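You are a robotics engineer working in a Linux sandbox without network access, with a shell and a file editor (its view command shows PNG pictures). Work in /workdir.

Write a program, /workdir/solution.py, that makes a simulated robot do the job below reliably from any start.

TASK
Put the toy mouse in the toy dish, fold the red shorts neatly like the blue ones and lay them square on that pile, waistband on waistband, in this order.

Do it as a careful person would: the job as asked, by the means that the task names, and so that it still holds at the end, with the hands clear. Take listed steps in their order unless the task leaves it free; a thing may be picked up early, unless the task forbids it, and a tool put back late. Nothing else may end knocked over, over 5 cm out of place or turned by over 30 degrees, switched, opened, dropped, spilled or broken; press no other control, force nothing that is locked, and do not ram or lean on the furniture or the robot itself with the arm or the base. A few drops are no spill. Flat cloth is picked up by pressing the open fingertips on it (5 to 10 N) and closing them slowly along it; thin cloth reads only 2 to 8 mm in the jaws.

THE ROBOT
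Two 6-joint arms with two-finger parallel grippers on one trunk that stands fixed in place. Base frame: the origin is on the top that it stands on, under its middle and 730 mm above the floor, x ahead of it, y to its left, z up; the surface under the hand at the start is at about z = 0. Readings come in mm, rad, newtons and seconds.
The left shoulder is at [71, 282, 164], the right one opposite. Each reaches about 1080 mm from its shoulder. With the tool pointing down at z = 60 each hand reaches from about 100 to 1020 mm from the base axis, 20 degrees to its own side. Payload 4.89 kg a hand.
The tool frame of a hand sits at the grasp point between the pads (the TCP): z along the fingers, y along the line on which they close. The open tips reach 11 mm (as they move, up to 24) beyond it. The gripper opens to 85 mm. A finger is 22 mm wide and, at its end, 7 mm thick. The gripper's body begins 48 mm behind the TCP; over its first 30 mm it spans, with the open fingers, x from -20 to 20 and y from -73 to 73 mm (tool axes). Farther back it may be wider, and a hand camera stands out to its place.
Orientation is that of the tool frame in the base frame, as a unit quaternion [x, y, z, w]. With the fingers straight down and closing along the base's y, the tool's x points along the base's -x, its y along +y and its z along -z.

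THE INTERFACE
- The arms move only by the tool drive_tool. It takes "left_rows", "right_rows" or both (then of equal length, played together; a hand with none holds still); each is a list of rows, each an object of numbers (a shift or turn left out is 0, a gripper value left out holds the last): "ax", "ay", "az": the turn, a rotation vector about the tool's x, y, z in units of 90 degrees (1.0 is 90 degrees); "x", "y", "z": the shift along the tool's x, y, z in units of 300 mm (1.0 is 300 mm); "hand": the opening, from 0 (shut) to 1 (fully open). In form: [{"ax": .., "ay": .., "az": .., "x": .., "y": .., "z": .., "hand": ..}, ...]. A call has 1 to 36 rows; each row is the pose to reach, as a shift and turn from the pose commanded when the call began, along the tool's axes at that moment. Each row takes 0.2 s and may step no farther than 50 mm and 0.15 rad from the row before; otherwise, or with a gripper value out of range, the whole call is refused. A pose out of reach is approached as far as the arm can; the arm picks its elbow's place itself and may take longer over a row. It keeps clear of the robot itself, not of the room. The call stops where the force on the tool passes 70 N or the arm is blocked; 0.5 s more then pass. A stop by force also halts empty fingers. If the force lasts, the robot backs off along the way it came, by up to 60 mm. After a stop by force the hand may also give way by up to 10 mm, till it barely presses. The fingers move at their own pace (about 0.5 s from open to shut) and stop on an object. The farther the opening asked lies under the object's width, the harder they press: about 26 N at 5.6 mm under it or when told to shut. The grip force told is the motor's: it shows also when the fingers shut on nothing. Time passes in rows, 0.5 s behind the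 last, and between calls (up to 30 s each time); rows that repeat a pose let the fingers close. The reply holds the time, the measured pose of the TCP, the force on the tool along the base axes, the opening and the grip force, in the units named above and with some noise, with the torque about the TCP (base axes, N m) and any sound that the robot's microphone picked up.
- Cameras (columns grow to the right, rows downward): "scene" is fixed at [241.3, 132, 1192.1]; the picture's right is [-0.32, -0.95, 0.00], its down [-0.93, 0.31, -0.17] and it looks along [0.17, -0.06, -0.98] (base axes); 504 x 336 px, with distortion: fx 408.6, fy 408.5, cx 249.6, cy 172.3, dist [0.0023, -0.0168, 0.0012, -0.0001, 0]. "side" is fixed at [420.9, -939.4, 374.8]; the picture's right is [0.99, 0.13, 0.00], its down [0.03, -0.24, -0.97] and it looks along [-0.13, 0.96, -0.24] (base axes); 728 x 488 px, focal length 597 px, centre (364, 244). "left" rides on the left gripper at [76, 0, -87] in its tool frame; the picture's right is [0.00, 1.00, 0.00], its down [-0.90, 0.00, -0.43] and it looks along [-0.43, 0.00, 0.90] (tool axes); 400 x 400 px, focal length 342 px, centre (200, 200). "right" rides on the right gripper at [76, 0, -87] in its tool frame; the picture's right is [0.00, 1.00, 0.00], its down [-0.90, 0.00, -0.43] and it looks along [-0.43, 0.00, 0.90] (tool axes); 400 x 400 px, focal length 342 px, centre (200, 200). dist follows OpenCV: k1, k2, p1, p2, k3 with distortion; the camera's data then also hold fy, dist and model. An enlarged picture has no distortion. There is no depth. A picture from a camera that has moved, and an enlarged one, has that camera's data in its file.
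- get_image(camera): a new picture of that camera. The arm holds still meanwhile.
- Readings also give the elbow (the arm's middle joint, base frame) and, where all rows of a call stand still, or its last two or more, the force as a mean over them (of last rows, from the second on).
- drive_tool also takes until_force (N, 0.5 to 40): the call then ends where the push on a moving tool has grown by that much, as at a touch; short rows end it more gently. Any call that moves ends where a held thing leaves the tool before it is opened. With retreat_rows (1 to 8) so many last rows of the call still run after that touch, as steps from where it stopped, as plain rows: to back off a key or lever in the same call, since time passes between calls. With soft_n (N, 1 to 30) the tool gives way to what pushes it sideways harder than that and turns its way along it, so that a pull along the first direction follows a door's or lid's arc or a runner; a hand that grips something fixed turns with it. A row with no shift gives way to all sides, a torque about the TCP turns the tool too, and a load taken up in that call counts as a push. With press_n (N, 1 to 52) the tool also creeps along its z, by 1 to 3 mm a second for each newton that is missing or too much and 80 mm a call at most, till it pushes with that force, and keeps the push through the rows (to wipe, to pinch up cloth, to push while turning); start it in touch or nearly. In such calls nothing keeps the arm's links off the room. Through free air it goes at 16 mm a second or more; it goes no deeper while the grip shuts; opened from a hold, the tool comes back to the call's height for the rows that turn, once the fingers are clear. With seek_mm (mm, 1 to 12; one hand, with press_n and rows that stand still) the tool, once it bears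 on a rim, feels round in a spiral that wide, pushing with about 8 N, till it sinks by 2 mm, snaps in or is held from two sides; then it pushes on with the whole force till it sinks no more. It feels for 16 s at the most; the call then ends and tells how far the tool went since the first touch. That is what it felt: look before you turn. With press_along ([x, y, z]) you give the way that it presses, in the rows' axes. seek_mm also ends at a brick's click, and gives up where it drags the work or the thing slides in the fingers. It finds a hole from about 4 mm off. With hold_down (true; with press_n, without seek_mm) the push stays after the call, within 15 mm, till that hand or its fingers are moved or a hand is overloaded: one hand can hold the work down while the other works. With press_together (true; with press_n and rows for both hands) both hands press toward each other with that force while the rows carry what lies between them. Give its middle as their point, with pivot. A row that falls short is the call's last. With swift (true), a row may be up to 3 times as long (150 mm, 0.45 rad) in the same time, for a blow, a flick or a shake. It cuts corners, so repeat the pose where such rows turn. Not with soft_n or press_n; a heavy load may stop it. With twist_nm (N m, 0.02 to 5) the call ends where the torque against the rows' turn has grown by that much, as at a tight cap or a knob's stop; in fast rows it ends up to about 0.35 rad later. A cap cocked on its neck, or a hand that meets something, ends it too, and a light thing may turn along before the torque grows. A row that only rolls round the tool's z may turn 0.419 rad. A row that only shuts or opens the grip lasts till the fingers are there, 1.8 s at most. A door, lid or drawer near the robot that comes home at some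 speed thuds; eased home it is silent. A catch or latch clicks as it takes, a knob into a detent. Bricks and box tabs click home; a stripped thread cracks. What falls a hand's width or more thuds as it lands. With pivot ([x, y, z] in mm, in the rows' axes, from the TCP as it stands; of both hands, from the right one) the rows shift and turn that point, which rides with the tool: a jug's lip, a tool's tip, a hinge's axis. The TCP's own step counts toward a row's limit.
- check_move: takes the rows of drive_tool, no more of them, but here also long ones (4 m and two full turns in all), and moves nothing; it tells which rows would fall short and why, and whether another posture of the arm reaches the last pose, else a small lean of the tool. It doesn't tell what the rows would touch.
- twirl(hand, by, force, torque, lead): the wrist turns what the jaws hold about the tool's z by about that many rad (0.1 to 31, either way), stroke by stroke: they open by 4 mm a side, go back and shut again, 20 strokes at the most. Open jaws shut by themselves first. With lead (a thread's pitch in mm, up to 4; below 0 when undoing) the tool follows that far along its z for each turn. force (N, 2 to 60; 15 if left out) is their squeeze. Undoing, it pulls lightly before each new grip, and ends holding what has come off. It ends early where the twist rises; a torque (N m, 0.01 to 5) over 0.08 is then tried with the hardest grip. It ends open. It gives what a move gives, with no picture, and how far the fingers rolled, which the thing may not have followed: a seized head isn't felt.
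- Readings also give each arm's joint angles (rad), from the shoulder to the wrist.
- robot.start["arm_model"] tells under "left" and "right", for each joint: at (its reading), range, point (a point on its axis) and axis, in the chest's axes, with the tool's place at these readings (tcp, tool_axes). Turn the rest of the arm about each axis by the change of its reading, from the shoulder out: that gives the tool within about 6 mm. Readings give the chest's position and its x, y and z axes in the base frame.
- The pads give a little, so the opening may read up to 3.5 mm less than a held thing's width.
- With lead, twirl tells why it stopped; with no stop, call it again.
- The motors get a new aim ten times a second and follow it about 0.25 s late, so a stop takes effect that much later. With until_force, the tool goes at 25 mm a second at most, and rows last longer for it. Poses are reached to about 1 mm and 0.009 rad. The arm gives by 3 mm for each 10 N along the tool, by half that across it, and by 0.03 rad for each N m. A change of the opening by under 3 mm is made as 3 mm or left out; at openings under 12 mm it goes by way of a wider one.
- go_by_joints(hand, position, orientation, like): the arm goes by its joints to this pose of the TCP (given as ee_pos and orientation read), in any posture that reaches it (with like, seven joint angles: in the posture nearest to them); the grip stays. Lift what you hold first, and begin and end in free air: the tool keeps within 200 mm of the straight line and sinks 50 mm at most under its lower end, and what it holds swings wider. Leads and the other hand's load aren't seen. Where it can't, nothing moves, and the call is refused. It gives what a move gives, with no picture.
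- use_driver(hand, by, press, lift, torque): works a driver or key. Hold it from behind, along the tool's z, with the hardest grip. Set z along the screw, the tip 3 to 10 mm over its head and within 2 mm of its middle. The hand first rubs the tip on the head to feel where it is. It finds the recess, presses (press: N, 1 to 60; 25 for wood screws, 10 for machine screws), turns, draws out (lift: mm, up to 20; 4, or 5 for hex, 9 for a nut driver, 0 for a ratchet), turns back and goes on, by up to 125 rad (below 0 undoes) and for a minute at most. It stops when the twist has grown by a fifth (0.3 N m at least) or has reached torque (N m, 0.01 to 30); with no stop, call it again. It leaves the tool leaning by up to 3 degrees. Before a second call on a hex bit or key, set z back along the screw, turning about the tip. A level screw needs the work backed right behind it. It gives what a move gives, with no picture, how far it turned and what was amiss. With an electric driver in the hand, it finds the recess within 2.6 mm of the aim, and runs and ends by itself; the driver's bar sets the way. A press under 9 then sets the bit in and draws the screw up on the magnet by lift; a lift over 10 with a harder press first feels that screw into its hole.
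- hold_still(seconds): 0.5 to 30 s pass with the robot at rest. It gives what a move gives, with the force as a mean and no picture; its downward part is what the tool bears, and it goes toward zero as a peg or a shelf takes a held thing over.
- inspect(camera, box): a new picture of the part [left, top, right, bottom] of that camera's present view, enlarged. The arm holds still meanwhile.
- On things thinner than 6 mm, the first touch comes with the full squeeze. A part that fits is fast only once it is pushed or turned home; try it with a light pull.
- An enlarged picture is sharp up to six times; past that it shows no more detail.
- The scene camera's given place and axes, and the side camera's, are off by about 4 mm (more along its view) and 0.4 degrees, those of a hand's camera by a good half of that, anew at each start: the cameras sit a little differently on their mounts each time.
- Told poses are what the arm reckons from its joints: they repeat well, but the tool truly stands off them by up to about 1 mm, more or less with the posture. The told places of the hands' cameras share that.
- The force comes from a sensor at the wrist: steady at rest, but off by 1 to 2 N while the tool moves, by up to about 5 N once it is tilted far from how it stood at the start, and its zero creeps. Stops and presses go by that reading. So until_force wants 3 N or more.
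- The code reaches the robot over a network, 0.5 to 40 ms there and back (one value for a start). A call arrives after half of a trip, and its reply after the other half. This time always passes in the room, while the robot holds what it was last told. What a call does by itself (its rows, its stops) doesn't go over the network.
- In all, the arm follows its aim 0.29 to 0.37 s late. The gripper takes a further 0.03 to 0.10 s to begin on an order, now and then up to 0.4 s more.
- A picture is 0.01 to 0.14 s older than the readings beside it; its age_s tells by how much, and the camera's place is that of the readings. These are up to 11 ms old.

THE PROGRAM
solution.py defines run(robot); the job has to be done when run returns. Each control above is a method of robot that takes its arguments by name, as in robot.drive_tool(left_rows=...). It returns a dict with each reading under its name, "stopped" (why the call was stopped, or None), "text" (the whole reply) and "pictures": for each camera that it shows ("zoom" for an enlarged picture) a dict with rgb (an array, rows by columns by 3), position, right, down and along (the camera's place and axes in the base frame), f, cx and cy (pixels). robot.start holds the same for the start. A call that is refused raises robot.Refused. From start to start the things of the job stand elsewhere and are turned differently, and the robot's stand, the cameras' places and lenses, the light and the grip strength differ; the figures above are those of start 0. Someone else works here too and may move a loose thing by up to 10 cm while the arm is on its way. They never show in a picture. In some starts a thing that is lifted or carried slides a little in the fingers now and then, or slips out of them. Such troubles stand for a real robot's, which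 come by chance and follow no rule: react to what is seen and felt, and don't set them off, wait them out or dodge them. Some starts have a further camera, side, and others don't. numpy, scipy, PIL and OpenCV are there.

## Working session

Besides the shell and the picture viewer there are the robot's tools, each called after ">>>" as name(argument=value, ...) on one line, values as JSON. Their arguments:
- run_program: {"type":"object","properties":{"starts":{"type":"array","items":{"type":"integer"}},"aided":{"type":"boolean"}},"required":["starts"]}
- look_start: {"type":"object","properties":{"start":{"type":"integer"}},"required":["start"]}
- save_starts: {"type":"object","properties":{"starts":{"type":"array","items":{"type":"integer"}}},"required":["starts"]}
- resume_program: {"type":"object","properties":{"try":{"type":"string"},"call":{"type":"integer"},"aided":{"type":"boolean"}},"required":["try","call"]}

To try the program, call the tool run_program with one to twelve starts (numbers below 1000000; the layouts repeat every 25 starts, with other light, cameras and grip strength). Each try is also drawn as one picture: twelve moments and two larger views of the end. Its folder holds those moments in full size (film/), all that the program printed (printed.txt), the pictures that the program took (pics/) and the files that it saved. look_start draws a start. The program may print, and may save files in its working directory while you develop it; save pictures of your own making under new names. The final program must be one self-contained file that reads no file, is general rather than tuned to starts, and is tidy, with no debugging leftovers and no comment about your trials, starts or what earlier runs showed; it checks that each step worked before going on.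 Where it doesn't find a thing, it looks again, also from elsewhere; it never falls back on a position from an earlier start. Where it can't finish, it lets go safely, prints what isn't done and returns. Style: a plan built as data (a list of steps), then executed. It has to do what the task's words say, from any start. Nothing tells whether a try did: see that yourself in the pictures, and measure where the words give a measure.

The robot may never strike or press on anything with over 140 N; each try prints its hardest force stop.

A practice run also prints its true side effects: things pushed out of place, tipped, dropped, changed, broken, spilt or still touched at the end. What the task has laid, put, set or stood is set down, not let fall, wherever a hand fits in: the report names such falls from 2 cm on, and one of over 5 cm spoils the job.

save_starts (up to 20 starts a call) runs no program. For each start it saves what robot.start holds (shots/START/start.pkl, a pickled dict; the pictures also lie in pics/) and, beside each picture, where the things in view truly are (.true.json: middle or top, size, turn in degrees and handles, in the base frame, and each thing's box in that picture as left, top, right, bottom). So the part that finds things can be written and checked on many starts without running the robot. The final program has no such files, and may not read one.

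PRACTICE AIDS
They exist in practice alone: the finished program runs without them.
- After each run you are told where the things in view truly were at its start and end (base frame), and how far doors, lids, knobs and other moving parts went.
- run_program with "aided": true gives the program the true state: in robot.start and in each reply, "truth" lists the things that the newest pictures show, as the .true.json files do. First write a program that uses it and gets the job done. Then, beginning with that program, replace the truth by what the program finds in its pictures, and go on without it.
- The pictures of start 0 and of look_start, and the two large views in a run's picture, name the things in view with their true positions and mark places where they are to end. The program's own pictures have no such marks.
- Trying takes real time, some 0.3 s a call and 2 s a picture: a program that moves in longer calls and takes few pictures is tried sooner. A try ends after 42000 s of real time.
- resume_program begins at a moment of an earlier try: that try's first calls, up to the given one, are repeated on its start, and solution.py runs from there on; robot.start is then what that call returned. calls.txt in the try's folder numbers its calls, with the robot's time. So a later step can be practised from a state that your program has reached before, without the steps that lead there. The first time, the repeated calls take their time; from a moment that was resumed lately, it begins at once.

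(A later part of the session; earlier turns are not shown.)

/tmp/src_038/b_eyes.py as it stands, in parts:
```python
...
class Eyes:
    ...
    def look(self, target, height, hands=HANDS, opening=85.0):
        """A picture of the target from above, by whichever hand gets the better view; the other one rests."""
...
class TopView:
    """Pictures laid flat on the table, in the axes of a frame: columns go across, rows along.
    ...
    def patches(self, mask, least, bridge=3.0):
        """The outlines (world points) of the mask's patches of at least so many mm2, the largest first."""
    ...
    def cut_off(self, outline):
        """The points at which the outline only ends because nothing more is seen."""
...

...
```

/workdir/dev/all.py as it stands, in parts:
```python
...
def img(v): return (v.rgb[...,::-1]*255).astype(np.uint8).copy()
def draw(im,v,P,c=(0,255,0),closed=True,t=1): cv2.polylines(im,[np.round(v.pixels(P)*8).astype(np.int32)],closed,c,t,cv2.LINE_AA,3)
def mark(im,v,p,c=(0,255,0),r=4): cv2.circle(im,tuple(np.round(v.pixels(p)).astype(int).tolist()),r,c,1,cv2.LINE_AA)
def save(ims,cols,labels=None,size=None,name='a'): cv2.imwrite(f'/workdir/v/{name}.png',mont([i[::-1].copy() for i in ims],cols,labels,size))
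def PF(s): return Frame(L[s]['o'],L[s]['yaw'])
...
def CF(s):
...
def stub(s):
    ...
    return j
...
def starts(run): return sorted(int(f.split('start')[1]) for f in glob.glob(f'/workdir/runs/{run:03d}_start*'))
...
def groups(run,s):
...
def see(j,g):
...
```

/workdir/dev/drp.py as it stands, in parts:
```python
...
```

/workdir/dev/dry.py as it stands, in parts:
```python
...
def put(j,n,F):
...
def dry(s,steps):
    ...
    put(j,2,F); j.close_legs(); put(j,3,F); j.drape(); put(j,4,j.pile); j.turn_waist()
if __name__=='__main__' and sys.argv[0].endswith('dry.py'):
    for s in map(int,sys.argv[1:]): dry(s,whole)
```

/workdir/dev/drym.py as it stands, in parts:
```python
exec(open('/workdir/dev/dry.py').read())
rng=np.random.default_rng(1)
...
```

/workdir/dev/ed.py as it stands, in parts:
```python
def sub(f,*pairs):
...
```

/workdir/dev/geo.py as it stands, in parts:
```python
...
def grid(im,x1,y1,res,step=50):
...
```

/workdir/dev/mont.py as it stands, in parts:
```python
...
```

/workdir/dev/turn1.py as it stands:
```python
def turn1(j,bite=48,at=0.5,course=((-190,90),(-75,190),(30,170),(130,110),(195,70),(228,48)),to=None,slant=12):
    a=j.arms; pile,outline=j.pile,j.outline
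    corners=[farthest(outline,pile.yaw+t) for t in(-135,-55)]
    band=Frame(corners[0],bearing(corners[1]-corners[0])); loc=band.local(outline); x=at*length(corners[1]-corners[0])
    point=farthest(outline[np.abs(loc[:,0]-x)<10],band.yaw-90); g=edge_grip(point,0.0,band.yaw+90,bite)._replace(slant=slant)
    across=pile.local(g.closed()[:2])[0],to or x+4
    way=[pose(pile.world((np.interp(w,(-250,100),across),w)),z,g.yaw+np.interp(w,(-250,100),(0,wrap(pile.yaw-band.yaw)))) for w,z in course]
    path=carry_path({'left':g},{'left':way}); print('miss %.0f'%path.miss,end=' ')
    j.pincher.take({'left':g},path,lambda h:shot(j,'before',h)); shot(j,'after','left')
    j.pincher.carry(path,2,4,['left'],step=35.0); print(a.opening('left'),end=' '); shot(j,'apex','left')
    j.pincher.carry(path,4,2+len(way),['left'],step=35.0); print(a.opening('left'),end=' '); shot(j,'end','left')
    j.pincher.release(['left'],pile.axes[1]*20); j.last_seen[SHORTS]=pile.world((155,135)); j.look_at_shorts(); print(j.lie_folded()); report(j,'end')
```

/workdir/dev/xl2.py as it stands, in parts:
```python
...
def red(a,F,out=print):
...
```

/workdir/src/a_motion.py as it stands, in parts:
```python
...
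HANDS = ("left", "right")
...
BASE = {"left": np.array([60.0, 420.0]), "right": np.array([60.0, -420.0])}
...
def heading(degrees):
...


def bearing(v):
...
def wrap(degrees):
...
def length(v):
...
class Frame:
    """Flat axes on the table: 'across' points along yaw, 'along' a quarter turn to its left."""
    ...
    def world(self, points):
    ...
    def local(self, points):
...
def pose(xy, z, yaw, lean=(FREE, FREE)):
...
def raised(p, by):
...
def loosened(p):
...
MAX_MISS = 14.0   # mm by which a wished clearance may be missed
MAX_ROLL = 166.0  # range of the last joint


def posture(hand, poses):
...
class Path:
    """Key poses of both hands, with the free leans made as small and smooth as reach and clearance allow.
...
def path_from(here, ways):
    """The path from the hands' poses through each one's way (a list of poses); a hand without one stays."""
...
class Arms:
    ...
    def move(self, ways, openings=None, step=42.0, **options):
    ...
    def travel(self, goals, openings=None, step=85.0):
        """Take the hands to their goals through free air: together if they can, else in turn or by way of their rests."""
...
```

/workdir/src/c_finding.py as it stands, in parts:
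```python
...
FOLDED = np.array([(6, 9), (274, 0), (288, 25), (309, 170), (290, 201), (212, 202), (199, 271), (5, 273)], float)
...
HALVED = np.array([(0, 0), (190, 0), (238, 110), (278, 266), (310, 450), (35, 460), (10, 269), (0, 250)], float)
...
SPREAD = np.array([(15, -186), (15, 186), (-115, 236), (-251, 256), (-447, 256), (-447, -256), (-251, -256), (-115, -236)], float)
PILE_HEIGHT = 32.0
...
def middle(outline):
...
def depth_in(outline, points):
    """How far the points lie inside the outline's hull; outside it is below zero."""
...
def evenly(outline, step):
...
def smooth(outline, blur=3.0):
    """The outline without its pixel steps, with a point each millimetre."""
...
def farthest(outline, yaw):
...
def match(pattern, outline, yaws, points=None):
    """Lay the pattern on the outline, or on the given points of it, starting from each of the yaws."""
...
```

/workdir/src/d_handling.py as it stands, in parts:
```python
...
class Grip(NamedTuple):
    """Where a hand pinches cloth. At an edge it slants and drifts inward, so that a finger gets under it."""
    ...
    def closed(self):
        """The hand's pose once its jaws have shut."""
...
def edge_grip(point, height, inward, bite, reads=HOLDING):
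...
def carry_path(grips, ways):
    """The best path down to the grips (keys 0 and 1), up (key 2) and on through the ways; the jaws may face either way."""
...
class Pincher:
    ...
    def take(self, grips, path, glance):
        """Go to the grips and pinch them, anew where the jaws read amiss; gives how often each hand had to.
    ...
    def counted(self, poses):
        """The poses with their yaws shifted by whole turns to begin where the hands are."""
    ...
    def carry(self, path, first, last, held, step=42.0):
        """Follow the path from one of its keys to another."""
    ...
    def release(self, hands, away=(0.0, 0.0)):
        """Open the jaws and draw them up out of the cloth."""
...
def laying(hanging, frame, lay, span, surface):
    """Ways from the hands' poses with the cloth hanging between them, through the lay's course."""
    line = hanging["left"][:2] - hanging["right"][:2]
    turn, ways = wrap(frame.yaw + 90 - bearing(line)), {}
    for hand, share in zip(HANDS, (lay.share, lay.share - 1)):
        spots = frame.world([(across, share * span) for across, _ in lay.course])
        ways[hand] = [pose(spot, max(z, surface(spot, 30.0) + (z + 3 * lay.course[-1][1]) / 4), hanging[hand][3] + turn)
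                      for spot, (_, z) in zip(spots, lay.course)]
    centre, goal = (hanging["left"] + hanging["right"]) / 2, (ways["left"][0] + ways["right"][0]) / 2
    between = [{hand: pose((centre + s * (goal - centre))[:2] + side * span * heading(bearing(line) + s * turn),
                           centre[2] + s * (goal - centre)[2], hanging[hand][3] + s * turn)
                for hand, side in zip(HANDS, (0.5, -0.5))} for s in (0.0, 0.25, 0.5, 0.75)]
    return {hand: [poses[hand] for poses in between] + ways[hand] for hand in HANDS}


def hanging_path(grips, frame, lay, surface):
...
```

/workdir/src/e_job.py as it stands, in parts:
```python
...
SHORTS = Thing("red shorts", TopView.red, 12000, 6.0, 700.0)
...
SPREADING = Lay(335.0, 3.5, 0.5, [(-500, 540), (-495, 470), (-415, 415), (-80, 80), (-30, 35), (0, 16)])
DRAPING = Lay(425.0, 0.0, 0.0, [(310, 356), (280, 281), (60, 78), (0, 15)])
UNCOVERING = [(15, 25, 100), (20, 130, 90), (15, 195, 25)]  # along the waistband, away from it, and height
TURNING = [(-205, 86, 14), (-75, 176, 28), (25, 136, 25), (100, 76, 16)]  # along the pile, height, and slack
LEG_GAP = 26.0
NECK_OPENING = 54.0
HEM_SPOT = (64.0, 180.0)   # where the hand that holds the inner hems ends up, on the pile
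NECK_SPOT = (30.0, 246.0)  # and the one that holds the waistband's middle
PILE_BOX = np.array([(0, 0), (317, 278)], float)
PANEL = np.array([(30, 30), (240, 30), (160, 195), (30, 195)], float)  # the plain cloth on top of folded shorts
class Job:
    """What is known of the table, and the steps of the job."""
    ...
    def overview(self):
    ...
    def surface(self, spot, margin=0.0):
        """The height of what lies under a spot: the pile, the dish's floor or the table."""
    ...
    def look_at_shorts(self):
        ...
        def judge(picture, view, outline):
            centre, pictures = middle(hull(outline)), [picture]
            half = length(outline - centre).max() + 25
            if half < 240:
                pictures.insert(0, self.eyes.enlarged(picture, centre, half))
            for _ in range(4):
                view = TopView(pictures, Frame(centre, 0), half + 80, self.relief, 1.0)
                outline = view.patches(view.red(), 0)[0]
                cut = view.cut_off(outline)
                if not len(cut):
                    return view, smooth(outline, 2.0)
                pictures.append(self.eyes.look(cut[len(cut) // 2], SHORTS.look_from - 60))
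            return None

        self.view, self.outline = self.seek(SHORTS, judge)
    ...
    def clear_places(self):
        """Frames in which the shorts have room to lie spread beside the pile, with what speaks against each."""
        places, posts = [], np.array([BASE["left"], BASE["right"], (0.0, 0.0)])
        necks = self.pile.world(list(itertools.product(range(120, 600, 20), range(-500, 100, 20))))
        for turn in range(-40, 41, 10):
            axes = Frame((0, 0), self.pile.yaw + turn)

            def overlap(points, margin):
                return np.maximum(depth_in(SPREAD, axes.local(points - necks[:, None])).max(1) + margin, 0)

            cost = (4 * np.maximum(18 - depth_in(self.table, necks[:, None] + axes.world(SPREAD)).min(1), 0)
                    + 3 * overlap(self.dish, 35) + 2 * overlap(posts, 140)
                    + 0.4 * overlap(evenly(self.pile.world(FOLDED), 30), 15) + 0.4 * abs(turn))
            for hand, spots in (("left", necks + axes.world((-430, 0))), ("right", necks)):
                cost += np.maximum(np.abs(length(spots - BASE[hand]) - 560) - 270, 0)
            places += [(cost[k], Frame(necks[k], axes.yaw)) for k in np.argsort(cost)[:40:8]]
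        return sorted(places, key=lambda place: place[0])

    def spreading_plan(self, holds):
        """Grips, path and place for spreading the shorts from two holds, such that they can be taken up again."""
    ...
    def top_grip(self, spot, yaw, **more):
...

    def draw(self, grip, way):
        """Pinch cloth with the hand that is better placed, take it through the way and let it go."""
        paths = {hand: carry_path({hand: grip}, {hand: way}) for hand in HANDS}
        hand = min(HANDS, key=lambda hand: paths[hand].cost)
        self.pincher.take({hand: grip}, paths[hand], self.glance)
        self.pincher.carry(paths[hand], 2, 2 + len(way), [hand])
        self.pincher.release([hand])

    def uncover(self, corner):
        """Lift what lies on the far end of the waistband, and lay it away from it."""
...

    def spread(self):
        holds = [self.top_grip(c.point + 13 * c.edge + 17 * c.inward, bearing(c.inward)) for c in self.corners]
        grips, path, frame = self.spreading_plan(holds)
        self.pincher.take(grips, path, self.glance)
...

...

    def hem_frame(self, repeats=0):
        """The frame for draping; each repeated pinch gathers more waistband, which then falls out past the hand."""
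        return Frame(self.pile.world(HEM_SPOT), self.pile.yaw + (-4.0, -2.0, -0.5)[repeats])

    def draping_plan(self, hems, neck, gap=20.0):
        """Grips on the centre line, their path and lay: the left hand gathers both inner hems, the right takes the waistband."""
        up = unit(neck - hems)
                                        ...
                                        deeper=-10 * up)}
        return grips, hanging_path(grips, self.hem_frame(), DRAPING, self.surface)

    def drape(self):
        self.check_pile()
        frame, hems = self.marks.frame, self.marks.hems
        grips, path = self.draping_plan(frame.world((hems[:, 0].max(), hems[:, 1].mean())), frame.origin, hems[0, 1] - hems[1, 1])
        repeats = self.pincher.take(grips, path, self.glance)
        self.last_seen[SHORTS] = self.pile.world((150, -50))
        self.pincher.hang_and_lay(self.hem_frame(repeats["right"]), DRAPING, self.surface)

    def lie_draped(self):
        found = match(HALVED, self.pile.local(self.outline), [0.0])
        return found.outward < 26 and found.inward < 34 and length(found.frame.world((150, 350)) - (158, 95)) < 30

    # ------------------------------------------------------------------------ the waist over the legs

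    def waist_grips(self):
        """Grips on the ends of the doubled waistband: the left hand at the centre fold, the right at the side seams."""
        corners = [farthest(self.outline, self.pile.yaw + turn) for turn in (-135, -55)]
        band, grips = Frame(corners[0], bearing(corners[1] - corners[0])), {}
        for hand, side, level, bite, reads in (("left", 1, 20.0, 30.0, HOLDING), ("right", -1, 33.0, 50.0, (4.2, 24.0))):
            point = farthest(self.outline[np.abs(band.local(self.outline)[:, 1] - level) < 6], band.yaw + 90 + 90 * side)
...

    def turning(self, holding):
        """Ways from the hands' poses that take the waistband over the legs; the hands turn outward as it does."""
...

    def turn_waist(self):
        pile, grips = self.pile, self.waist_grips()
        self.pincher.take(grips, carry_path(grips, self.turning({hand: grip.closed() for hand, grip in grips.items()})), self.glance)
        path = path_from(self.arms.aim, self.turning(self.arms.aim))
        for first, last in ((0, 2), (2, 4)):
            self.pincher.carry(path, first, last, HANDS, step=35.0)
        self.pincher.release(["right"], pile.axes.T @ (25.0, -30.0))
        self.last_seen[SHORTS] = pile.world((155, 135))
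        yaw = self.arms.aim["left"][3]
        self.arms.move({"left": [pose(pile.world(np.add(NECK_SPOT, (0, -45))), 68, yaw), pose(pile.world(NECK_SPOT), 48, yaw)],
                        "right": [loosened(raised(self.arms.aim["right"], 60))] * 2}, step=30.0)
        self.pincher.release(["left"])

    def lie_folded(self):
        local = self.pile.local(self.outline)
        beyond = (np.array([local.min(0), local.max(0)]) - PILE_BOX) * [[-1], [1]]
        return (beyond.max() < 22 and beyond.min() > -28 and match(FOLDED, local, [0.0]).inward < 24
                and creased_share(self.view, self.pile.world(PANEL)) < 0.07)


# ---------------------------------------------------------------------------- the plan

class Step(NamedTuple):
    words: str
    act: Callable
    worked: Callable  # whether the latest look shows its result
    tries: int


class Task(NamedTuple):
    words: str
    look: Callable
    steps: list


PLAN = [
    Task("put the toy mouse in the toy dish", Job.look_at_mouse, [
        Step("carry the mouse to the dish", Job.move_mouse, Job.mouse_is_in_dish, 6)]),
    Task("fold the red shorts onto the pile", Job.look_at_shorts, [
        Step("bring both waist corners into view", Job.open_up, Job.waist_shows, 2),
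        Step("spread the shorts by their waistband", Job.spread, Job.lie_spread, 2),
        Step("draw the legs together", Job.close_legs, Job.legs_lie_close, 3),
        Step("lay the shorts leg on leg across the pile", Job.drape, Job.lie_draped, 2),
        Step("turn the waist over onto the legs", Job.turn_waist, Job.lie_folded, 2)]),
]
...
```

```bash
cd /workdir; ls runs/043_start7; python3 - <<'E'
import cv2,numpy as np
a=[cv2.imread(f'runs/043_start7/s{i}.png') for i in(1,2)]
print(a[0].shape); cv2.imwrite('v/a.png',np.vstack(a))
E
```

```text
calls.txt
data.pkl
film
film.png
log.txt
pics
printed.txt
s1.png
s2.png
solution.py
(488, 728, 3)
```

View /workdir/v/a.png

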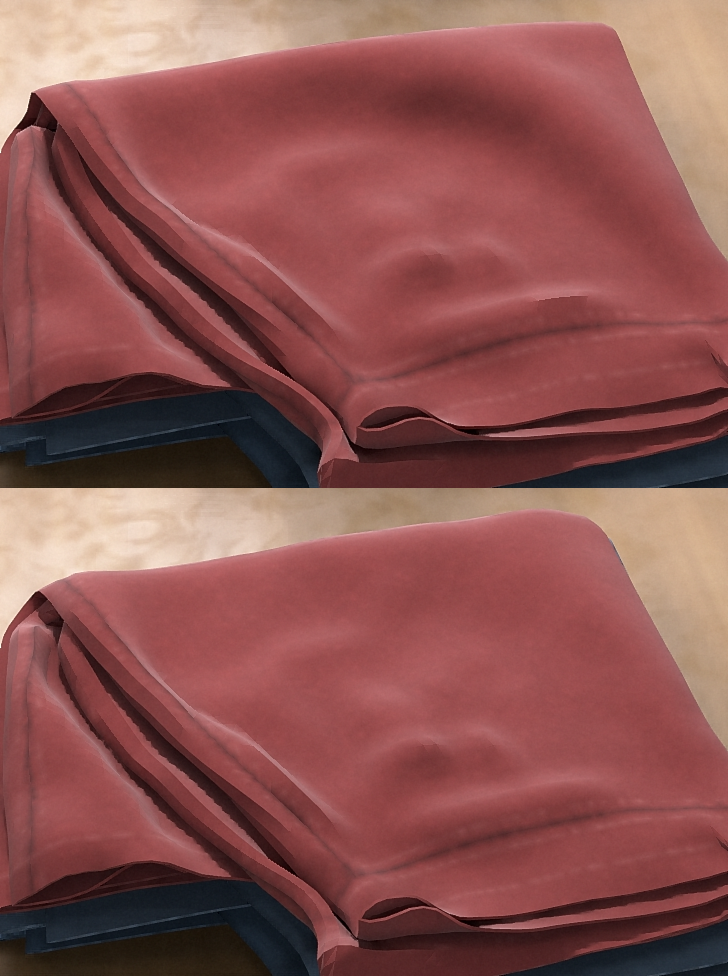

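```bash
cd /workdir; python3 - <<'E'
exec(open('/workdir/dev/all.py').read())
ims=[]
for s in (21,4):
    j=stub(s); st=j.arms.robot.start
    pics=[dict(st['pictures'][c],hidden=np.zeros(st['pictures'][c]['rgb'].shape[:2],np.uint8)) for c in('scene','right','left','side') if c in st['pictures']]
    for ps in (pics[:1],pics[1:]):
        v=TopView(ps,Frame(j.pile.world((100,-700)),j.pile.yaw-90),1050,0.0,2.4); im=img(v); im[~v.seen]//=4
        draw(im,v,j.table)
        for b in (BASE['left'],BASE['right'],(0,0)): mark(im,v,np.array(b,float),(0,0,255),30)
        ims.append(im[190:-190])
save(ims,2)
E
```

```text
(no output)
```

View /workdir/v/a.png

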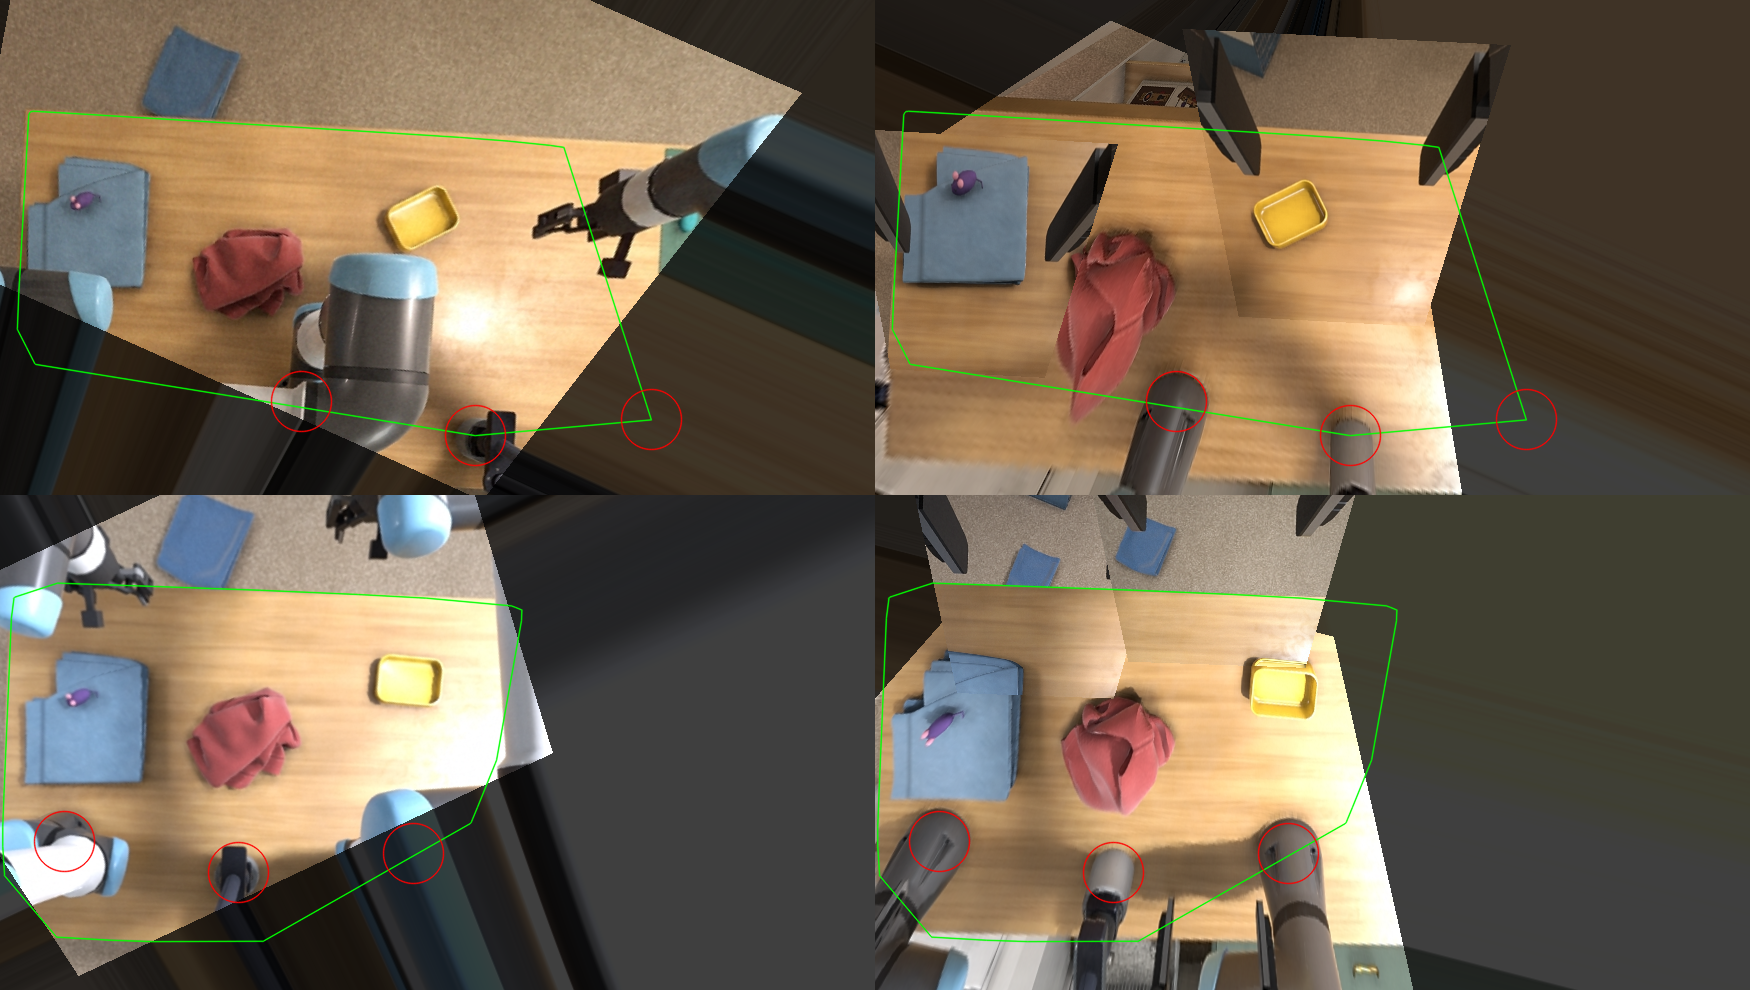

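```bash
cd /workdir; cat > dev/s21.py <<'E'
exec(open('/workdir/dev/dry.py').read().split("if __name__")[0])
j=stub(21); P=j.pile
j.table=P.world([(426,271),(-480,300),(-500,-1240),(325,-1240)])
put(j,1,CF(21))
holds=[j.top_grip(c.point + 13 * c.edge + 17 * c.inward, bearing(c.inward)) for c in j.corners]
print([P.local(h.spot) for h in holds])
for sb in (0,40,80,120,160,200):
    F=Frame(P.world((64,180-sb)),P.yaw-4)
    keys=np.array([[pose(F.world((a,0)),z,F.yaw),pose(F.world((a,-425)),z,F.yaw)] for a,z in DRAPING.course])
    best=min((Path(keys+np.array([[0,0,0,f,0,0],[0,0,0,g,0,0]])) for f in(0,180) for g in(0,180)),key=lambda p:p.cost)
    print(sb,'miss %.0f'%best.miss,length(best.keys[:,1,4:]))
posts=np.array([BASE['left'],BASE['right'],(0,0)])
out=[]
for turn in range(-100,21,15):
  for r in range(-40,400,30):
    for w in range(-1240,-100,30):
        F=Frame(P.world((r,w)),P.yaw+turn); S_=F.world(SPREAD)
        if depth_in(j.table,S_).min()<10 or depth_in(SPREAD,F.local(j.dish)).max()>-20 or depth_in(SPREAD,F.local(posts)).max()>-110: continue
        if length(F.origin-BASE['right'])>1080: continue
        keys=np.array([[pose(F.world((a,167)),z,F.yaw),pose(F.world((a,-167)),z,F.yaw)] for a,z in SPREADING.course])
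        if length(keys[:,1,:2]-BASE['right']).max()>1100: continue
        out.append((turn,r,w,F,keys))
print(len(out))
res=[]
for turn,r,w,F,keys in out:
    p=min((Path(keys+np.array([[0,0,0,f,0,0],[0,0,0,g,0,0]])) for f in(0,180) for g in(0,180)),key=lambda p:p.cost)
    k2=np.array([[pose(F.world((-415,0)),z,F.yaw+90),pose(F.world((0,0)),z,F.yaw+90)] for z in(0,150,330)])
    q=min((Path(k2+np.array([[0,0,0,f,0,0],[0,0,0,g,0,0]]),{(0,'left'):0,(0,'right'):0}) for f in(0,180) for g in(0,180)),key=lambda p:p.cost)
    res.append((max(p.miss,q.miss),turn,r,w,p.miss,q.miss,length(q.keys[0,1,4:]),length(q.keys[0,0,4:])))
for x in sorted(res)[:40]: print(np.array(x).round())
E
time python3 dev/s21.py
```

```text
[array([ -22.9, -161.3]), array([ -41.2, -295.6])]
0 miss 84 [70.3 67.9 40.  37.3]
40 miss 53 [68.7 66.4 28.2 25.4]
80 miss 24 [67.  60.2 19.1 16.4]
120 miss 2 [62.2 47.9 11.2  8.5]
160 miss 2 [50.9 39.1  8.7  3.9]
200 miss 1 [43.1 32.  11.9  8. ]
1
[  94.  -40.  230. -310.   94.   35.   31.    0.]
real	0m1.920s
user	0m3.344s
sys	0m0.068s
```

```bash
cd /workdir; sed -i 's/depth_in(j.table,S_).min()<10 or depth_in(SPREAD,F.local(j.dish)).max()>-20 or depth_in(SPREAD,F.local(posts)).max()>-110/depth_in(j.table,S_).min()<-15 or depth_in(SPREAD,F.local(j.dish)).max()>-10 or (depth_in(SPREAD,F.local(posts))+[85,85,60]).max()>0/; s/range(-100,21,15)/range(-130,41,10)/; s/range(-40,400,30)/range(-100,400,20)/; s/range(-1240,-100,30)/range(-1240,-100,20)/; s/>1080: continue/>1120: continue/' dev/s21.py; time python3 dev/s21.py
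```

```text
[array([ -22.9, -161.3]), array([ -41.2, -295.6])]
0 miss 84 [70.3 67.9 40.  37.3]
40 miss 53 [68.7 66.4 28.2 25.4]
80 miss 24 [67.  60.2 19.1 16.4]
120 miss 2 [62.2 47.9 11.2  8.5]
160 miss 2 [50.9 39.1  8.7  3.9]
200 miss 1 [43.1 32.  11.9  8. ]
126
[    0.   -40.    80. -1080.     0.     0.     0.     0.]
[    0.   -40.   100. -1100.     0.     0.     0.     0.]
[    0.   -40.   100. -1080.     0.     0.     0.     0.]
[    0.   -40.   120. -1100.     0.     0.     0.     0.]
[    0.   -40.   120. -1080.     0.     0.     0.     0.]
[    0.   -40.   140. -1100.     0.     0.     0.     0.]
[    0.   -40.   140. -1080.     0.     0.     0.     0.]
[    0.   -40.   160. -1100.     0.     0.     0.     0.]
[    0.   -30.   120. -1040.     0.     0.     0.     0.]
[    0.   -30.   120. -1020.     0.     0.     0.     0.]
[    0.   -30.   140. -1080.     0.     0.     0.     0.]
[    0.   -30.   140. -1060.     0.     0.     0.     0.]
[    0.   -30.   140. -1040.     0.     0.     0.     0.]
[    0.   -30.   160. -1080.     0.     0.     0.     0.]
[    0.   -30.   160. -1060.     0.     0.     0.     0.]
[    0.   -30.   160. -1040.     0.     0.     0.     0.]
[    0.   -30.   180. -1080.     0.     0.     0.     0.]
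[    0.   -30.   180. -1060.     0.     0.     0.     0.]
[    0.   -30.   200. -1080.     0.     0.     0.     0.]
[    0.   -20.   180. -1020.     0.     0.     0.     0.]
[    0.   -20.   220. -1040.     0.     0.     0.     0.]
[    0.   -40.    80. -1100.     0.     0.     0.     0.]
[    0.   -10.   300. -1040.     0.     0.     0.     1.]
[    0.   -10.   260. -1020.     0.     0.     0.     1.]
[    0.   -20.   160. -1020.     0.     0.     0.     2.]
[    0.   -40.   100. -1060.     0.     0.     0.     0.]
[    0.   -90.    60. -1200.     0.     0.     0.     0.]
[    0.   -90.    40. -1200.     0.     0.     0.     0.]
[    0.  -110.   -40. -1160.     0.     0.     0.     0.]
[    0.   -10.   280. -1040.     0.     0.     1.     3.]
[    0.   -40.   120. -1060.     0.     0.     0.     0.]
[    1.   -30.   120. -1060.     0.     1.     0.     2.]
[    1.  -100.     0. -1200.     1.     0.     0.     0.]
[    1.   -90.    20. -1200.     1.     0.     0.     0.]
[    1.   -90.     0. -1220.     1.     0.     0.     0.]
[    1.   -90.    20. -1220.     1.     0.     0.     0.]
[    1.   -90.    60. -1220.     1.     0.     0.     0.]
[    1.   -90.    40. -1220.     1.     0.     0.     0.]
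[    1.   -90.   100. -1220.     1.     0.     0.     0.]
[    1.  -100.     0. -1180.     1.     0.     0.     0.]
real	0m54.387s
user	1m44.891s
sys	0m0.140s
```

```bash
cd /workdir; sed -i 's/range(-130,41,10)/range(50,231,10)/; s/range(-100,400,20)/range(-200,400,20)/; s/range(-1240,-100,20)/range(-700,0,20)/' dev/s21.py; time python3 dev/s21.py | tail -42
```

```text
[array([ -22.9, -161.3]), array([ -41.2, -295.6])]
0 miss 84 [70.3 67.9 40.  37.3]
40 miss 53 [68.7 66.4 28.2 25.4]
80 miss 24 [67.  60.2 19.1 16.4]
120 miss 2 [62.2 47.9 11.2  8.5]
160 miss 2 [50.9 39.1  8.7  3.9]
200 miss 1 [43.1 32.  11.9  8. ]
0
real	0m2.300s
user	0m3.120s
sys	0m0.093s
```

```bash
cd /workdir; sed -i 's/pose(F.world((a,167)),z,F.yaw),pose(F.world((a,-167)),z,F.yaw)/pose(F.world((a,-167)),z,F.yaw),pose(F.world((a,167)),z,F.yaw)/' dev/s21.py; time python3 dev/s21.py | tail -42
```

```text
200 miss 1 [43.1 32.  11.9  8. ]
76
[  23.  180. -140. -280.   23.   18.   39.    4.]
[  26.  170. -140. -220.   17.   26.   40.    2.]
[  27.  170. -100. -220.   22.   27.   35.    2.]
[  28.  170.  -80. -220.   22.   28.   33.    2.]
[  29.  180. -160. -260.   24.   29.   43.    3.]
[  32.  170. -120. -200.   23.   32.   39.    2.]
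[  34.  180. -120. -280.   33.   34.   36.    5.]
[  34.  180. -140. -260.   34.   27.   40.    3.]
[  37.  180. -160. -240.   36.   37.   44.    3.]
[  37.  170.  -80. -200.   32.   37.   34.    2.]
[  40.  190. -160. -340.   40.   14.   42.    3.]
[  41.  170. -100. -180.   33.   41.   38.    2.]
[  43.  180. -100. -280.   43.   24.   33.    5.]
[  43.  170.  -80. -180.   43.   41.   37.    2.]
[  44.  180. -120. -260.   44.   23.   37.    4.]
[  44.  180. -140. -240.   44.   26.   41.    3.]
[  48.  170. -120. -160.   40.   48.   42.    3.]
[  50.  190. -140. -340.   50.   13.   39.    4.]
[  54.  180. -100. -260.   54.   24.   33.    5.]
[  54.  170.  -80. -160.   54.   50.   38.    1.]
[  55.  180. -120. -240.   55.   26.   38.    4.]
[  57.  190. -160. -320.   52.   57.   42.    5.]
[  58.  170. -120. -140.   49.   58.   42.    4.]
[  59.  170. -100. -140.   57.   59.   41.    2.]
[  60.  180. -160. -200.   60.   37.   45.    6.]
[  60.  190. -120. -340.   60.   13.   35.    6.]
[  62.  190. -140. -320.   62.   60.   40.    5.]
[  63.  190. -160. -300.   63.   50.   40.    3.]
[  65.  180. -100. -240.   65.   25.   35.    5.]
[  66.  190. -180. -280.   66.   24.   47.    5.]
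[  68.  180. -120. -220.   68.   31.   39.    4.]
[  71.  190. -100. -340.   71.   53.   32.    5.]
[  72.  190. -120. -320.   72.   15.   36.    6.]
[  74.  190. -140. -300.   74.   52.   40.    5.]
[  76.  180.  -60. -260.   76.   22.   29.    7.]
[  76.  190. -160. -280.   76.   31.   41.    8.]
[  77.  180.  -80. -240.   77.   26.   33.    5.]
[  77.  170.  -60. -140.   77.   62.   39.    1.]
[  78.  180. -100. -220.   78.   31.   37.    4.]
[  80.  190. -180. -260.   80.   39.   48.    7.]
real	0m42.350s
user	1m21.065s
sys	0m0.117s
```

```bash
cd /workdir; cp -r src /tmp/src_041; python3 - <<'E'
exec(open('/workdir/dev/all.py').read())
for run in (41,38):
  for s in starts(run):
    j,G=groups(run,s)
    for step,g,_ in G:
        if step=='drape':
            see(j,g); f=match(HALVED,j.pile.local(j.outline),[0.0]); print(run,s,f.frame.world((150,350)),'yaw %.1f gap %.1f out %.0f in %.0f'%(f.frame.yaw,f.gap,f.outward,f.inward))
E
python3 dev/drp.py 41
cat > dev/plc.py <<'E'
exec(open('/workdir/dev/dry.py').read().split("if __name__")[0])
import time
for s in map(int,sys.argv[1:]):
    j=stub(s); put(j,1,CF(s)); t=time.time()
    if s==21 and os.environ.get('T21'): j.table=j.pile.world([(426,271),(-480,300),(-500,-1240),(325,-1240)])
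    holds=[j.top_grip(c.point + 13 * c.edge + 17 * c.inward, bearing(c.inward)) for c in j.corners]
    g,p,F=j.spreading_plan(holds); print(s,j.pile.local(F.origin).round(),round(F.yaw-j.pile.yaw),'miss %.0f'%p.miss,'%.0fs'%(time.time()-t),flush=True)
E
python3 dev/plc.py $(seq 0 24) > /tmp/plc_before.txt; cat /tmp/plc_before.txt
```

```text
41 2 [157.2 104.1] yaw 1.3 gap 4.6 out 12 in 15
41 6 [155.7  98.9] yaw -0.8 gap 4.6 out 15 in 9
41 7 [158.6  92.1] yaw 0.0 gap 3.2 out 9 in 7
41 10 [157.6  99.4] yaw -0.9 gap 5.2 out 16 in 13
41 17 [166.9  87.5] yaw -0.3 gap 4.6 out 17 in 11
41 30 [157.3 102.2] yaw 1.3 gap 5.6 out 19 in 23
41 33 [149.5  99.8] yaw 0.3 gap 3.8 out 9 in 15
41 37 [153.2 106.1] yaw 0.3 gap 3.4 out 12 in 12
41 44 [159.4  94.4] yaw 0.1 gap 3.0 out 8 in 9
41 45 [154.6 100. ] yaw 0.2 gap 3.1 out 11 in 7
41 48 [149.2  98.4] yaw -0.1 gap 3.1 out 10 in 11
41 49 [158.1 101.9] yaw -0.3 gap 5.0 out 16 in 6
38 2 [ 88.9 125. ] yaw -3.8 gap 65.7 out 201 in 40
38 2 [ 91.7 124.9] yaw -4.1 gap 65.5 out 200 in 44
38 3 [152.5  96.4] yaw -2.0 gap 4.0 out 9 in 18
38 4 [164.3  99.9] yaw -0.1 gap 5.7 out 18 in 9
38 6 [149.4  87.6] yaw -3.9 gap 5.3 out 14 in 6
38 7 [147.5  87.8] yaw -3.5 gap 3.8 out 12 in 9
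38 10 [154.8 105.6] yaw 1.3 gap 5.2 out 14 in 15
38 11 [149.4  91.4] yaw 0.2 gap 3.3 out 8 in 10
38 13 [149.8  88.8] yaw -3.7 gap 4.6 out 11 in 14
38 15 [161.4  94. ] yaw -0.3 gap 3.5 out 10 in 9
38 16 [149.2  88.8] yaw -4.2 gap 5.0 out 13 in 10
38 17 [160.4  81.8] yaw -4.7 gap 4.4 out 15 in 12
38 18 [159.7 100.9] yaw -0.4 gap 3.3 out 8 in 10
41  2  fold   30   33   15   17    6 | side  299  295  280  275  204 | w -252..220 => r -7..302 w 5..268 (l4.0 r6.8) 
41  6  fold   28   23    7    4   -3 | side  307  300  276  272  203 | w -265..212 => r -11..308 w -3..265 (l3.9 r8.1) (r7.5) (r5.1) 
41  7  fold   34   29   12   10    1 | side  308  300  282  274  215 | w -266..202 => r -7..312 w 7..272 (l4.1 r7.1) 
41 10  fold   32   30    8   11   -4 | side  308  300  277  267  197 | w -259..215 => r -13..308 w 4..279 (l4.0 r7.6) (r6.7) 
41 17  fold   34   34   19   17    9 | side  321  317  299  289  220 | w -274..198 => r -19..326 w -1..275 (l3.5 r4.5) 
41 30  fold   25   28   26   11    6 | side  297  300  286  280  212 | w -255..225 (l4.0 r7.2) 
41 33  fold   23   21    3    5   -2 | side  291  289  273  266  199 | w -258..211 => r -7..299 w 8..270 (l4.0 r8.4) (r6.8) 
41 37  fold   25   17    8    7    0 | side  301  291  273  271  199 | w -253..220 => r -13..299 w 8..275 (l4.0 r6.4) 
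41 44  fold   35   30   13   10    4 | side  311  299  280  276  212 | w -262..205 => r -6..309 w 12..284 (l4.5 r7.0) 
41 45  fold   24   18    6    5    2 | side  305  298  282  275  210 | w -256..210 => r -14..304 w 3..270 (l4.0 r7.8) (r8.4) (r6.5) 
41 48  fold   24   12    1    0   -5 | side  298  289  274  269  201 | w -260..210 => r -8..306 w 11..275 (l6.8 r8.4) (r7.6) (r5.7) 
41 49  fold   27   20    9    4    0 | side  312  309  290  284  209 | w -255..217 => r -9..312 w 9..280 (l5.3 r8.8) (r7.9) (r7.3) 
0 [ 300. -320.] -10 miss 2 1s
1 [ 260. -180.] 30 miss 2 2s
2 [320.  20.] 0 miss 2 1s
3 [ 420. -240.] 0 miss 2 2s
4 [ 400. -240.] 0 miss 0 1s
5 [ 380. -300.] -10 miss 6 1s
6 [ 360. -220.] 0 miss 1 1s
7 [ 300. -160.] 0 miss 2 1s
8 [ 180. -260.] 0 miss 1 1s
9 [ 300. -280.] 0 miss 0 1s
10 [ 340. -300.] 0 miss 0 1s
11 [ 380. -260.] 0 miss 2 2s
12 [ 420. -280.] 0 miss 2 1s
13 [ 400. -220.] 0 miss 1 1s
14 [ 400. -140.] 0 miss 3 2s
15 [ 400. -180.] 0 miss 1 1s
16 [ 380. -180.] -10 miss 2 1s
17 [ 400. -280.] 0 miss 2 1s
18 [ 300. -220.] 0 miss 0 2s
19 [ 180. -340.] 0 miss 1 1s
20 [ 440. -180.] 0 miss 3 2s
21 [ 300. -320.] -10 miss 30 13s
22 [ 320. -300.] 0 miss 0 2s
23 [ 140. -260.] 0 miss 1 2s
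24 [ 300. -320.] 0 miss 0 1s
```

```bash
cd /workdir; python3 - <<'E'
exec(open('/workdir/dev/ed.py').read())
f='src/d_handling.py'
sub(f,'''    between = [{hand: pose((centre + s * (goal - centre))[:2] + side * span * heading(bearing(line) + s * turn),
                           centre[2] + s * (goal - centre)[2], hanging[hand][3] + s * turn)
                for hand, side in zip(HANDS, (0.5, -0.5))} for s in (0.0, 0.25, 0.5, 0.75)]
    return {hand: [poses[hand] for poses in between] + ways[hand] for hand in HANDS}
''','''    detour = np.clip(length((goal - centre)[:2]) - 400, 0, 300) * np.array([0.6, 0.0, 0.25])  # round the bases, over the dish
    for s in (0.75, 0.5, 0.25, 0.0):
        at = (centre + s * (goal - centre))[:3] + np.sin(np.pi * s) * detour
        for hand, side in zip(HANDS, (0.5, -0.5)):
            ways[hand].insert(0, pose(at[:2] + side * span * heading(bearing(line) + s * turn), at[2], hanging[hand][3] + s * turn))
    return ways
''')
f='src/e_job.py'
sub(f,'''TURNING = [(-205, 86, 14), (-75, 176, 28), (25, 136, 25), (100, 76, 16)]  # along the pile, height, and slack
''','''TURNING = [(-205, 86, 14), (-75, 176, 28), (25, 136, 25), (100, 76, 16)]  # along the pile, height, and slack
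TURNING_ALONE = [(-190, 90), (-75, 190), (30, 170), (130, 110), (200, 70), (236, 48)]  # along the pile, and height
SETBACKS = (0.0, 80.0, 130.0, 170.0, 210.0)  # how far short of the pile the shorts may be laid where the arms need that
''','''PILE_BOX =''','''LEGS_SPOT = (157.0, 98.0)  # where the middle of the legs belongs
FOLD_SPOTS = [(240, 30), (145, 25), (50, 25)]  # where the cross fold is pressed flat
PILE_BOX =''',
'''            for _ in range(4):
                view = TopView(pictures, Frame(centre, 0), half + 80, self.relief, 1.0)
                outline = view.patches(view.red(), 0)[0]
                cut = view.cut_off(outline)
                if not len(cut):
                    return view, smooth(outline, 2.0)
                pictures.append(self.eyes.look(cut[len(cut) // 2], SHORTS.look_from - 60))
            return None
''','''            for looks_left in (3, 2, 1, 0):
                view = TopView(pictures, Frame(centre, 0), half + 80, self.relief, 1.0)
                outline = view.patches(view.red(), 0)[0]
                cut = view.cut_off(outline)
                if not len(cut) or not looks_left:
                    return view, smooth(outline, 2.0)
                pictures.append(self.eyes.look(cut[len(cut) * looks_left // 4], SHORTS.look_from - 60))
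''',
'''        necks = self.pile.world(list(itertools.product(range(120, 600, 20), range(-500, 100, 20))))
''','''        grid = np.array(list(itertools.product(range(120, 600, 20), range(-1100, 100, 20))))
        necks = self.pile.world(grid)
''',
'''            def overlap(points, margin):
                return np.maximum(depth_in(SPREAD, axes.local(points - necks[:, None])).max(1) + margin, 0)
''','''            def overlap(points, margin):
                return np.maximum(depth_in(SPREAD, axes.local(points - necks[:, None])).max(1) + margin, 0)
''',
'''+ 0.4 * overlap(evenly(self.pile.world(FOLDED), 30), 15) + 0.4 * abs(turn))''',
'''+ 0.4 * overlap(evenly(self.pile.world(FOLDED), 30), 15) + 0.4 * abs(turn)
                    + 0.2 * np.maximum(-500 - grid[:, 1], 0))''',
'''    def draw(self, grip, way):''','''    def draw(self, grip, way, away=(0.0, 0.0)):''',
'''        self.pincher.release([hand])

    def uncover''','''        self.pincher.release([hand], away)

    def uncover''',
'''    def spread(self):
''','''    def spread(self):
        self.overview()
''',
'''    def hem_frame(self, repeats=0):
        """The frame for draping; each repeated pinch gathers more waistband, which then falls out past the hand."""
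        return Frame(self.pile.world(HEM_SPOT), self.pile.yaw + (-4.0, -2.0, -0.5)[repeats])
''','''    def hem_frame(self, setback, repeats=0):
        """The frame for draping; each repeated pinch gathers more waistband, which then falls out past the hand."""
        return Frame(self.pile.world(np.subtract(HEM_SPOT, (0, setback))), self.pile.yaw + (-4.0, -2.0, -0.5)[repeats])
''',
'''"""Grips on the centre line, their path and lay: the left hand gathers both inner hems, the right takes the waistband."""''',
'''"""Grips on the centre line, their path and the setback: the left hand gathers both inner hems, the right the waistband."""''',
'''        return grips, hanging_path(grips, self.hem_frame(), DRAPING, self.surface)
''','''        for setback in SETBACKS:
            frame = self.hem_frame(setback)
            if length(frame.world((DRAPING.course[0][0], -DRAPING.taut)) - BASE["right"]) < FULL_REACH:
                break
        return grips, hanging_path(grips, frame, DRAPING, self.surface), setback
''',
'''        grips, path = self.draping_plan(frame.world((hems[:, 0].max(), hems[:, 1].mean())), frame.origin, hems[0, 1] - hems[1, 1])
''','''        grips, path, setback = self.draping_plan(frame.world((hems[:, 0].max(), hems[:, 1].mean())), frame.origin,
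                                                 hems[0, 1] - hems[1, 1])
''',
'''self.hem_frame(repeats["right"])''','''self.hem_frame(setback, repeats["right"])''',
'''    def lie_draped(self):
        found = match(HALVED, self.pile.local(self.outline), [0.0])
        return found.outward < 26 and found.inward < 34 and length(found.frame.world((150, 350)) - (158, 95)) < 30
''','''    def shortfall(self):
        """The way from the legs to their place in the pile's axes, or None unless the shorts lie smoothly leg on leg."""
        found = match(HALVED, self.pile.local(self.outline), [0.0])
        return LEGS_SPOT - found.frame.world((150, 350)) if found.outward < 26 and found.inward < 34 else None

    def lie_in_line(self):
        way = self.shortfall()
        return way is not None and way[1] > -25 and abs(way[0]) < 25 + 0.2 * max(way[1], 0)

    def draw_legs_up(self):
        """Take both hems by their middle and draw the shorts along until the legs lie in their place."""
        way = self.shortfall()
        local = self.pile.local(self.outline)
        point = self.pile.world(farthest(local[np.abs(local[:, 0] + way[0] - LEGS_SPOT[0]) < 8], 90.0))
        grip = edge_grip(point, self.surface(point, 10), self.pile.yaw - 90, 44.0)
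        start, shift = grip.closed()[:2], way @ self.pile.axes
        self.draw(grip, [pose(start + s * shift, PILE_HEIGHT + z, grip.yaw) for s, z in ((0.2, 25), (1.0, 12))], 20 * self.pile.axes[1])

    def legs_lie_on_pile(self):
        return self.lie_in_line() and self.shortfall()[1] < 25
''',
'''    def waist_grips(self):
        """Grips on the ends of the doubled waistband: the left hand at the centre fold, the right at the side seams."""
        corners = [farthest(self.outline, self.pile.yaw + turn) for turn in (-135, -55)]
        band, grips = Frame(corners[0], bearing(corners[1] - corners[0])), {}
''','''    def band_frame(self):
        """The frame of the doubled waistband's edge, from the centre fold to the side seams."""
        corners = [farthest(self.outline, self.pile.yaw + turn) for turn in (-135, -55)]
        return Frame(corners[0], bearing(corners[1] - corners[0]))

    def waist_grips(self):
        """Grips on the ends of the doubled waistband: the left hand at the centre fold, the right at the side seams."""
        band, grips = self.band_frame(), {}
''')
cut(f,'    def turn_waist(self):','    def lie_folded','''    def turn_waist(self):
        grips = self.waist_grips()
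        path = carry_path(grips, self.turning({hand: grip.closed() for hand, grip in grips.items()}))
        if path.miss <= MAX_MISS:
            self.turn_by_the_ends(grips, path)
        else:
            self.turn_by_the_middle()
        self.last_seen[SHORTS] = self.pile.world(middle(FOLDED))
        self.press_fold()

    def turn_by_the_ends(self, grips, path):
        pile = self.pile
        self.pincher.take(grips, path, self.glance)
        path = path_from(self.arms.aim, self.turning(self.arms.aim))
        for first, last in ((0, 2), (2, 4)):
            self.pincher.carry(path, first, last, HANDS, step=35.0)
        self.pincher.release(["right"], pile.axes.T @ (25.0, -30.0))
        yaw = self.arms.aim["left"][3]
        self.arms.move({"left": [pose(pile.world(np.add(NECK_SPOT, (0, -45))), 68, yaw), pose(pile.world(NECK_SPOT), 48, yaw)],
                        "right": [loosened(raised(self.arms.aim["right"], 60))] * 2}, step=30.0)
        self.pincher.release(["left"])

    def turn_by_the_middle(self):
        """With one hand, where the other does not reach."""
        pile, band = self.pile, self.band_frame()
        point = farthest(self.outline[np.abs(band.local(self.outline)[:, 0] - 85) < 10], band.yaw - 90)
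        grip = edge_grip(point, self.surface(point, 10), band.yaw + 90, 48.0)
        begin, end = (pile.local(grip.closed()[:2])[0], grip.yaw), (100.0, grip.yaw + wrap(pile.yaw - band.yaw))
        way = []
        for along, z in TURNING_ALONE:
            across, yaw = (np.interp(along, (-250, 100), pair) for pair in zip(begin, end))
            way.append(pose(pile.world((across, along)), z, yaw))
        self.draw(grip, way, 20 * pile.axes[1])

    def press_fold(self):
        """Press the cross fold flat, lightly and with open fingertips."""
        arms = self.arms
        spots = [pose(self.pile.world(spot), PILE_HEIGHT + 55, self.pile.yaw) for spot in FOLD_SPOTS]
        ways = {hand: carry_path({hand: Grip(spots[0][:2], PILE_HEIGHT, self.pile.yaw)}, {hand: spots}) for hand in HANDS}
        hand = min(HANDS, key=lambda hand: ways[hand].cost)
        arms.travel(dict(zip(HANDS, ways[hand].keys[3])), {hand: 60.0})
        for above in self.pincher.counted(ways[hand].keys[3:])[:, HANDS.index(hand)]:
            arms.move({hand: [raised(arms.aim[hand], above[2] - arms.aim[hand][2]), above, raised(above, -25)]})
            arms.move({hand: [raised(above, -62)]}, step=8.0, until_force=8.0)
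        arms.move({hand: [raised(arms.aim[hand], 70)]})

''')
sub(f,'''        Step("lay the shorts leg on leg across the pile", Job.drape, Job.lie_draped, 2),
''','''        Step("lay the shorts leg on leg in line with the pile", Job.drape, Job.lie_in_line, 2),
        Step("draw the legs up onto the pile", Job.draw_legs_up, Job.legs_lie_on_pile, 2),
''')
sub('src/a_motion.py','''MAX_ROLL = 166.0  # range of the last joint
''','''MAX_ROLL = 166.0  # range of the last joint
FULL_REACH = 1060.0  # from an arm's base, with the hand leaning out
''')
E
python3 - <<'E'
exec(open('/workdir/dev/all.py').read())
print([(s,int(length(Frame(PF(s).world(HEM_SPOT),PF(s).yaw-4).world((310,-425))-BASE['right']))) for s in sorted(L)])
E
T21=1 python3 dev/plc.py $(seq 0 24) > /tmp/plc_after.txt; diff <(cut -d' ' -f1-7 /tmp/plc_before.txt | sed 's/ [0-9]*s$//') <(cut -d' ' -f1-7 /tmp/plc_after.txt| sed 's/ [0-9]*s$//')
```

```text
[(0, 679), (1, 675), (2, 545), (3, 684), (4, 634), (5, 812), (6, 580), (7, 647), (8, 818), (9, 759), (10, 691), (11, 682), (12, 676), (13, 585), (14, 558), (15, 595), (16, 553), (17, 722), (18, 731), (19, 831), (20, 671), (21, 1152), (22, 709), (23, 876), (24, 744)]
5c5
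< 4 [ 400. -240.] 0 miss 0
---
> 4 [ 380. -240.] 0 miss 0
10,11c10,11
< 9 [ 300. -280.] 0 miss 0
< 10 [ 340. -300.] 0 miss 0
---
> 9 [ 320. -320.] 0 miss 0
> 10 [ 360. -280.] 0 miss 0
20c20
< 19 [ 180. -340.] 0 miss 1
---
> 19 [ 220. -300.] 0 miss 0
22,23c22,23
< 21 [ 300. -320.] -10 miss 30
< 22 [ 320. -300.] 0 miss 0
---
> 21 [  140. -1060.] -30 miss
> 22 [ 300. -300.] 0 miss 0
25c25
< 24 [ 300. -320.] 0 miss 0
---
> 24 [ 280. -340.] 0 miss 0
```

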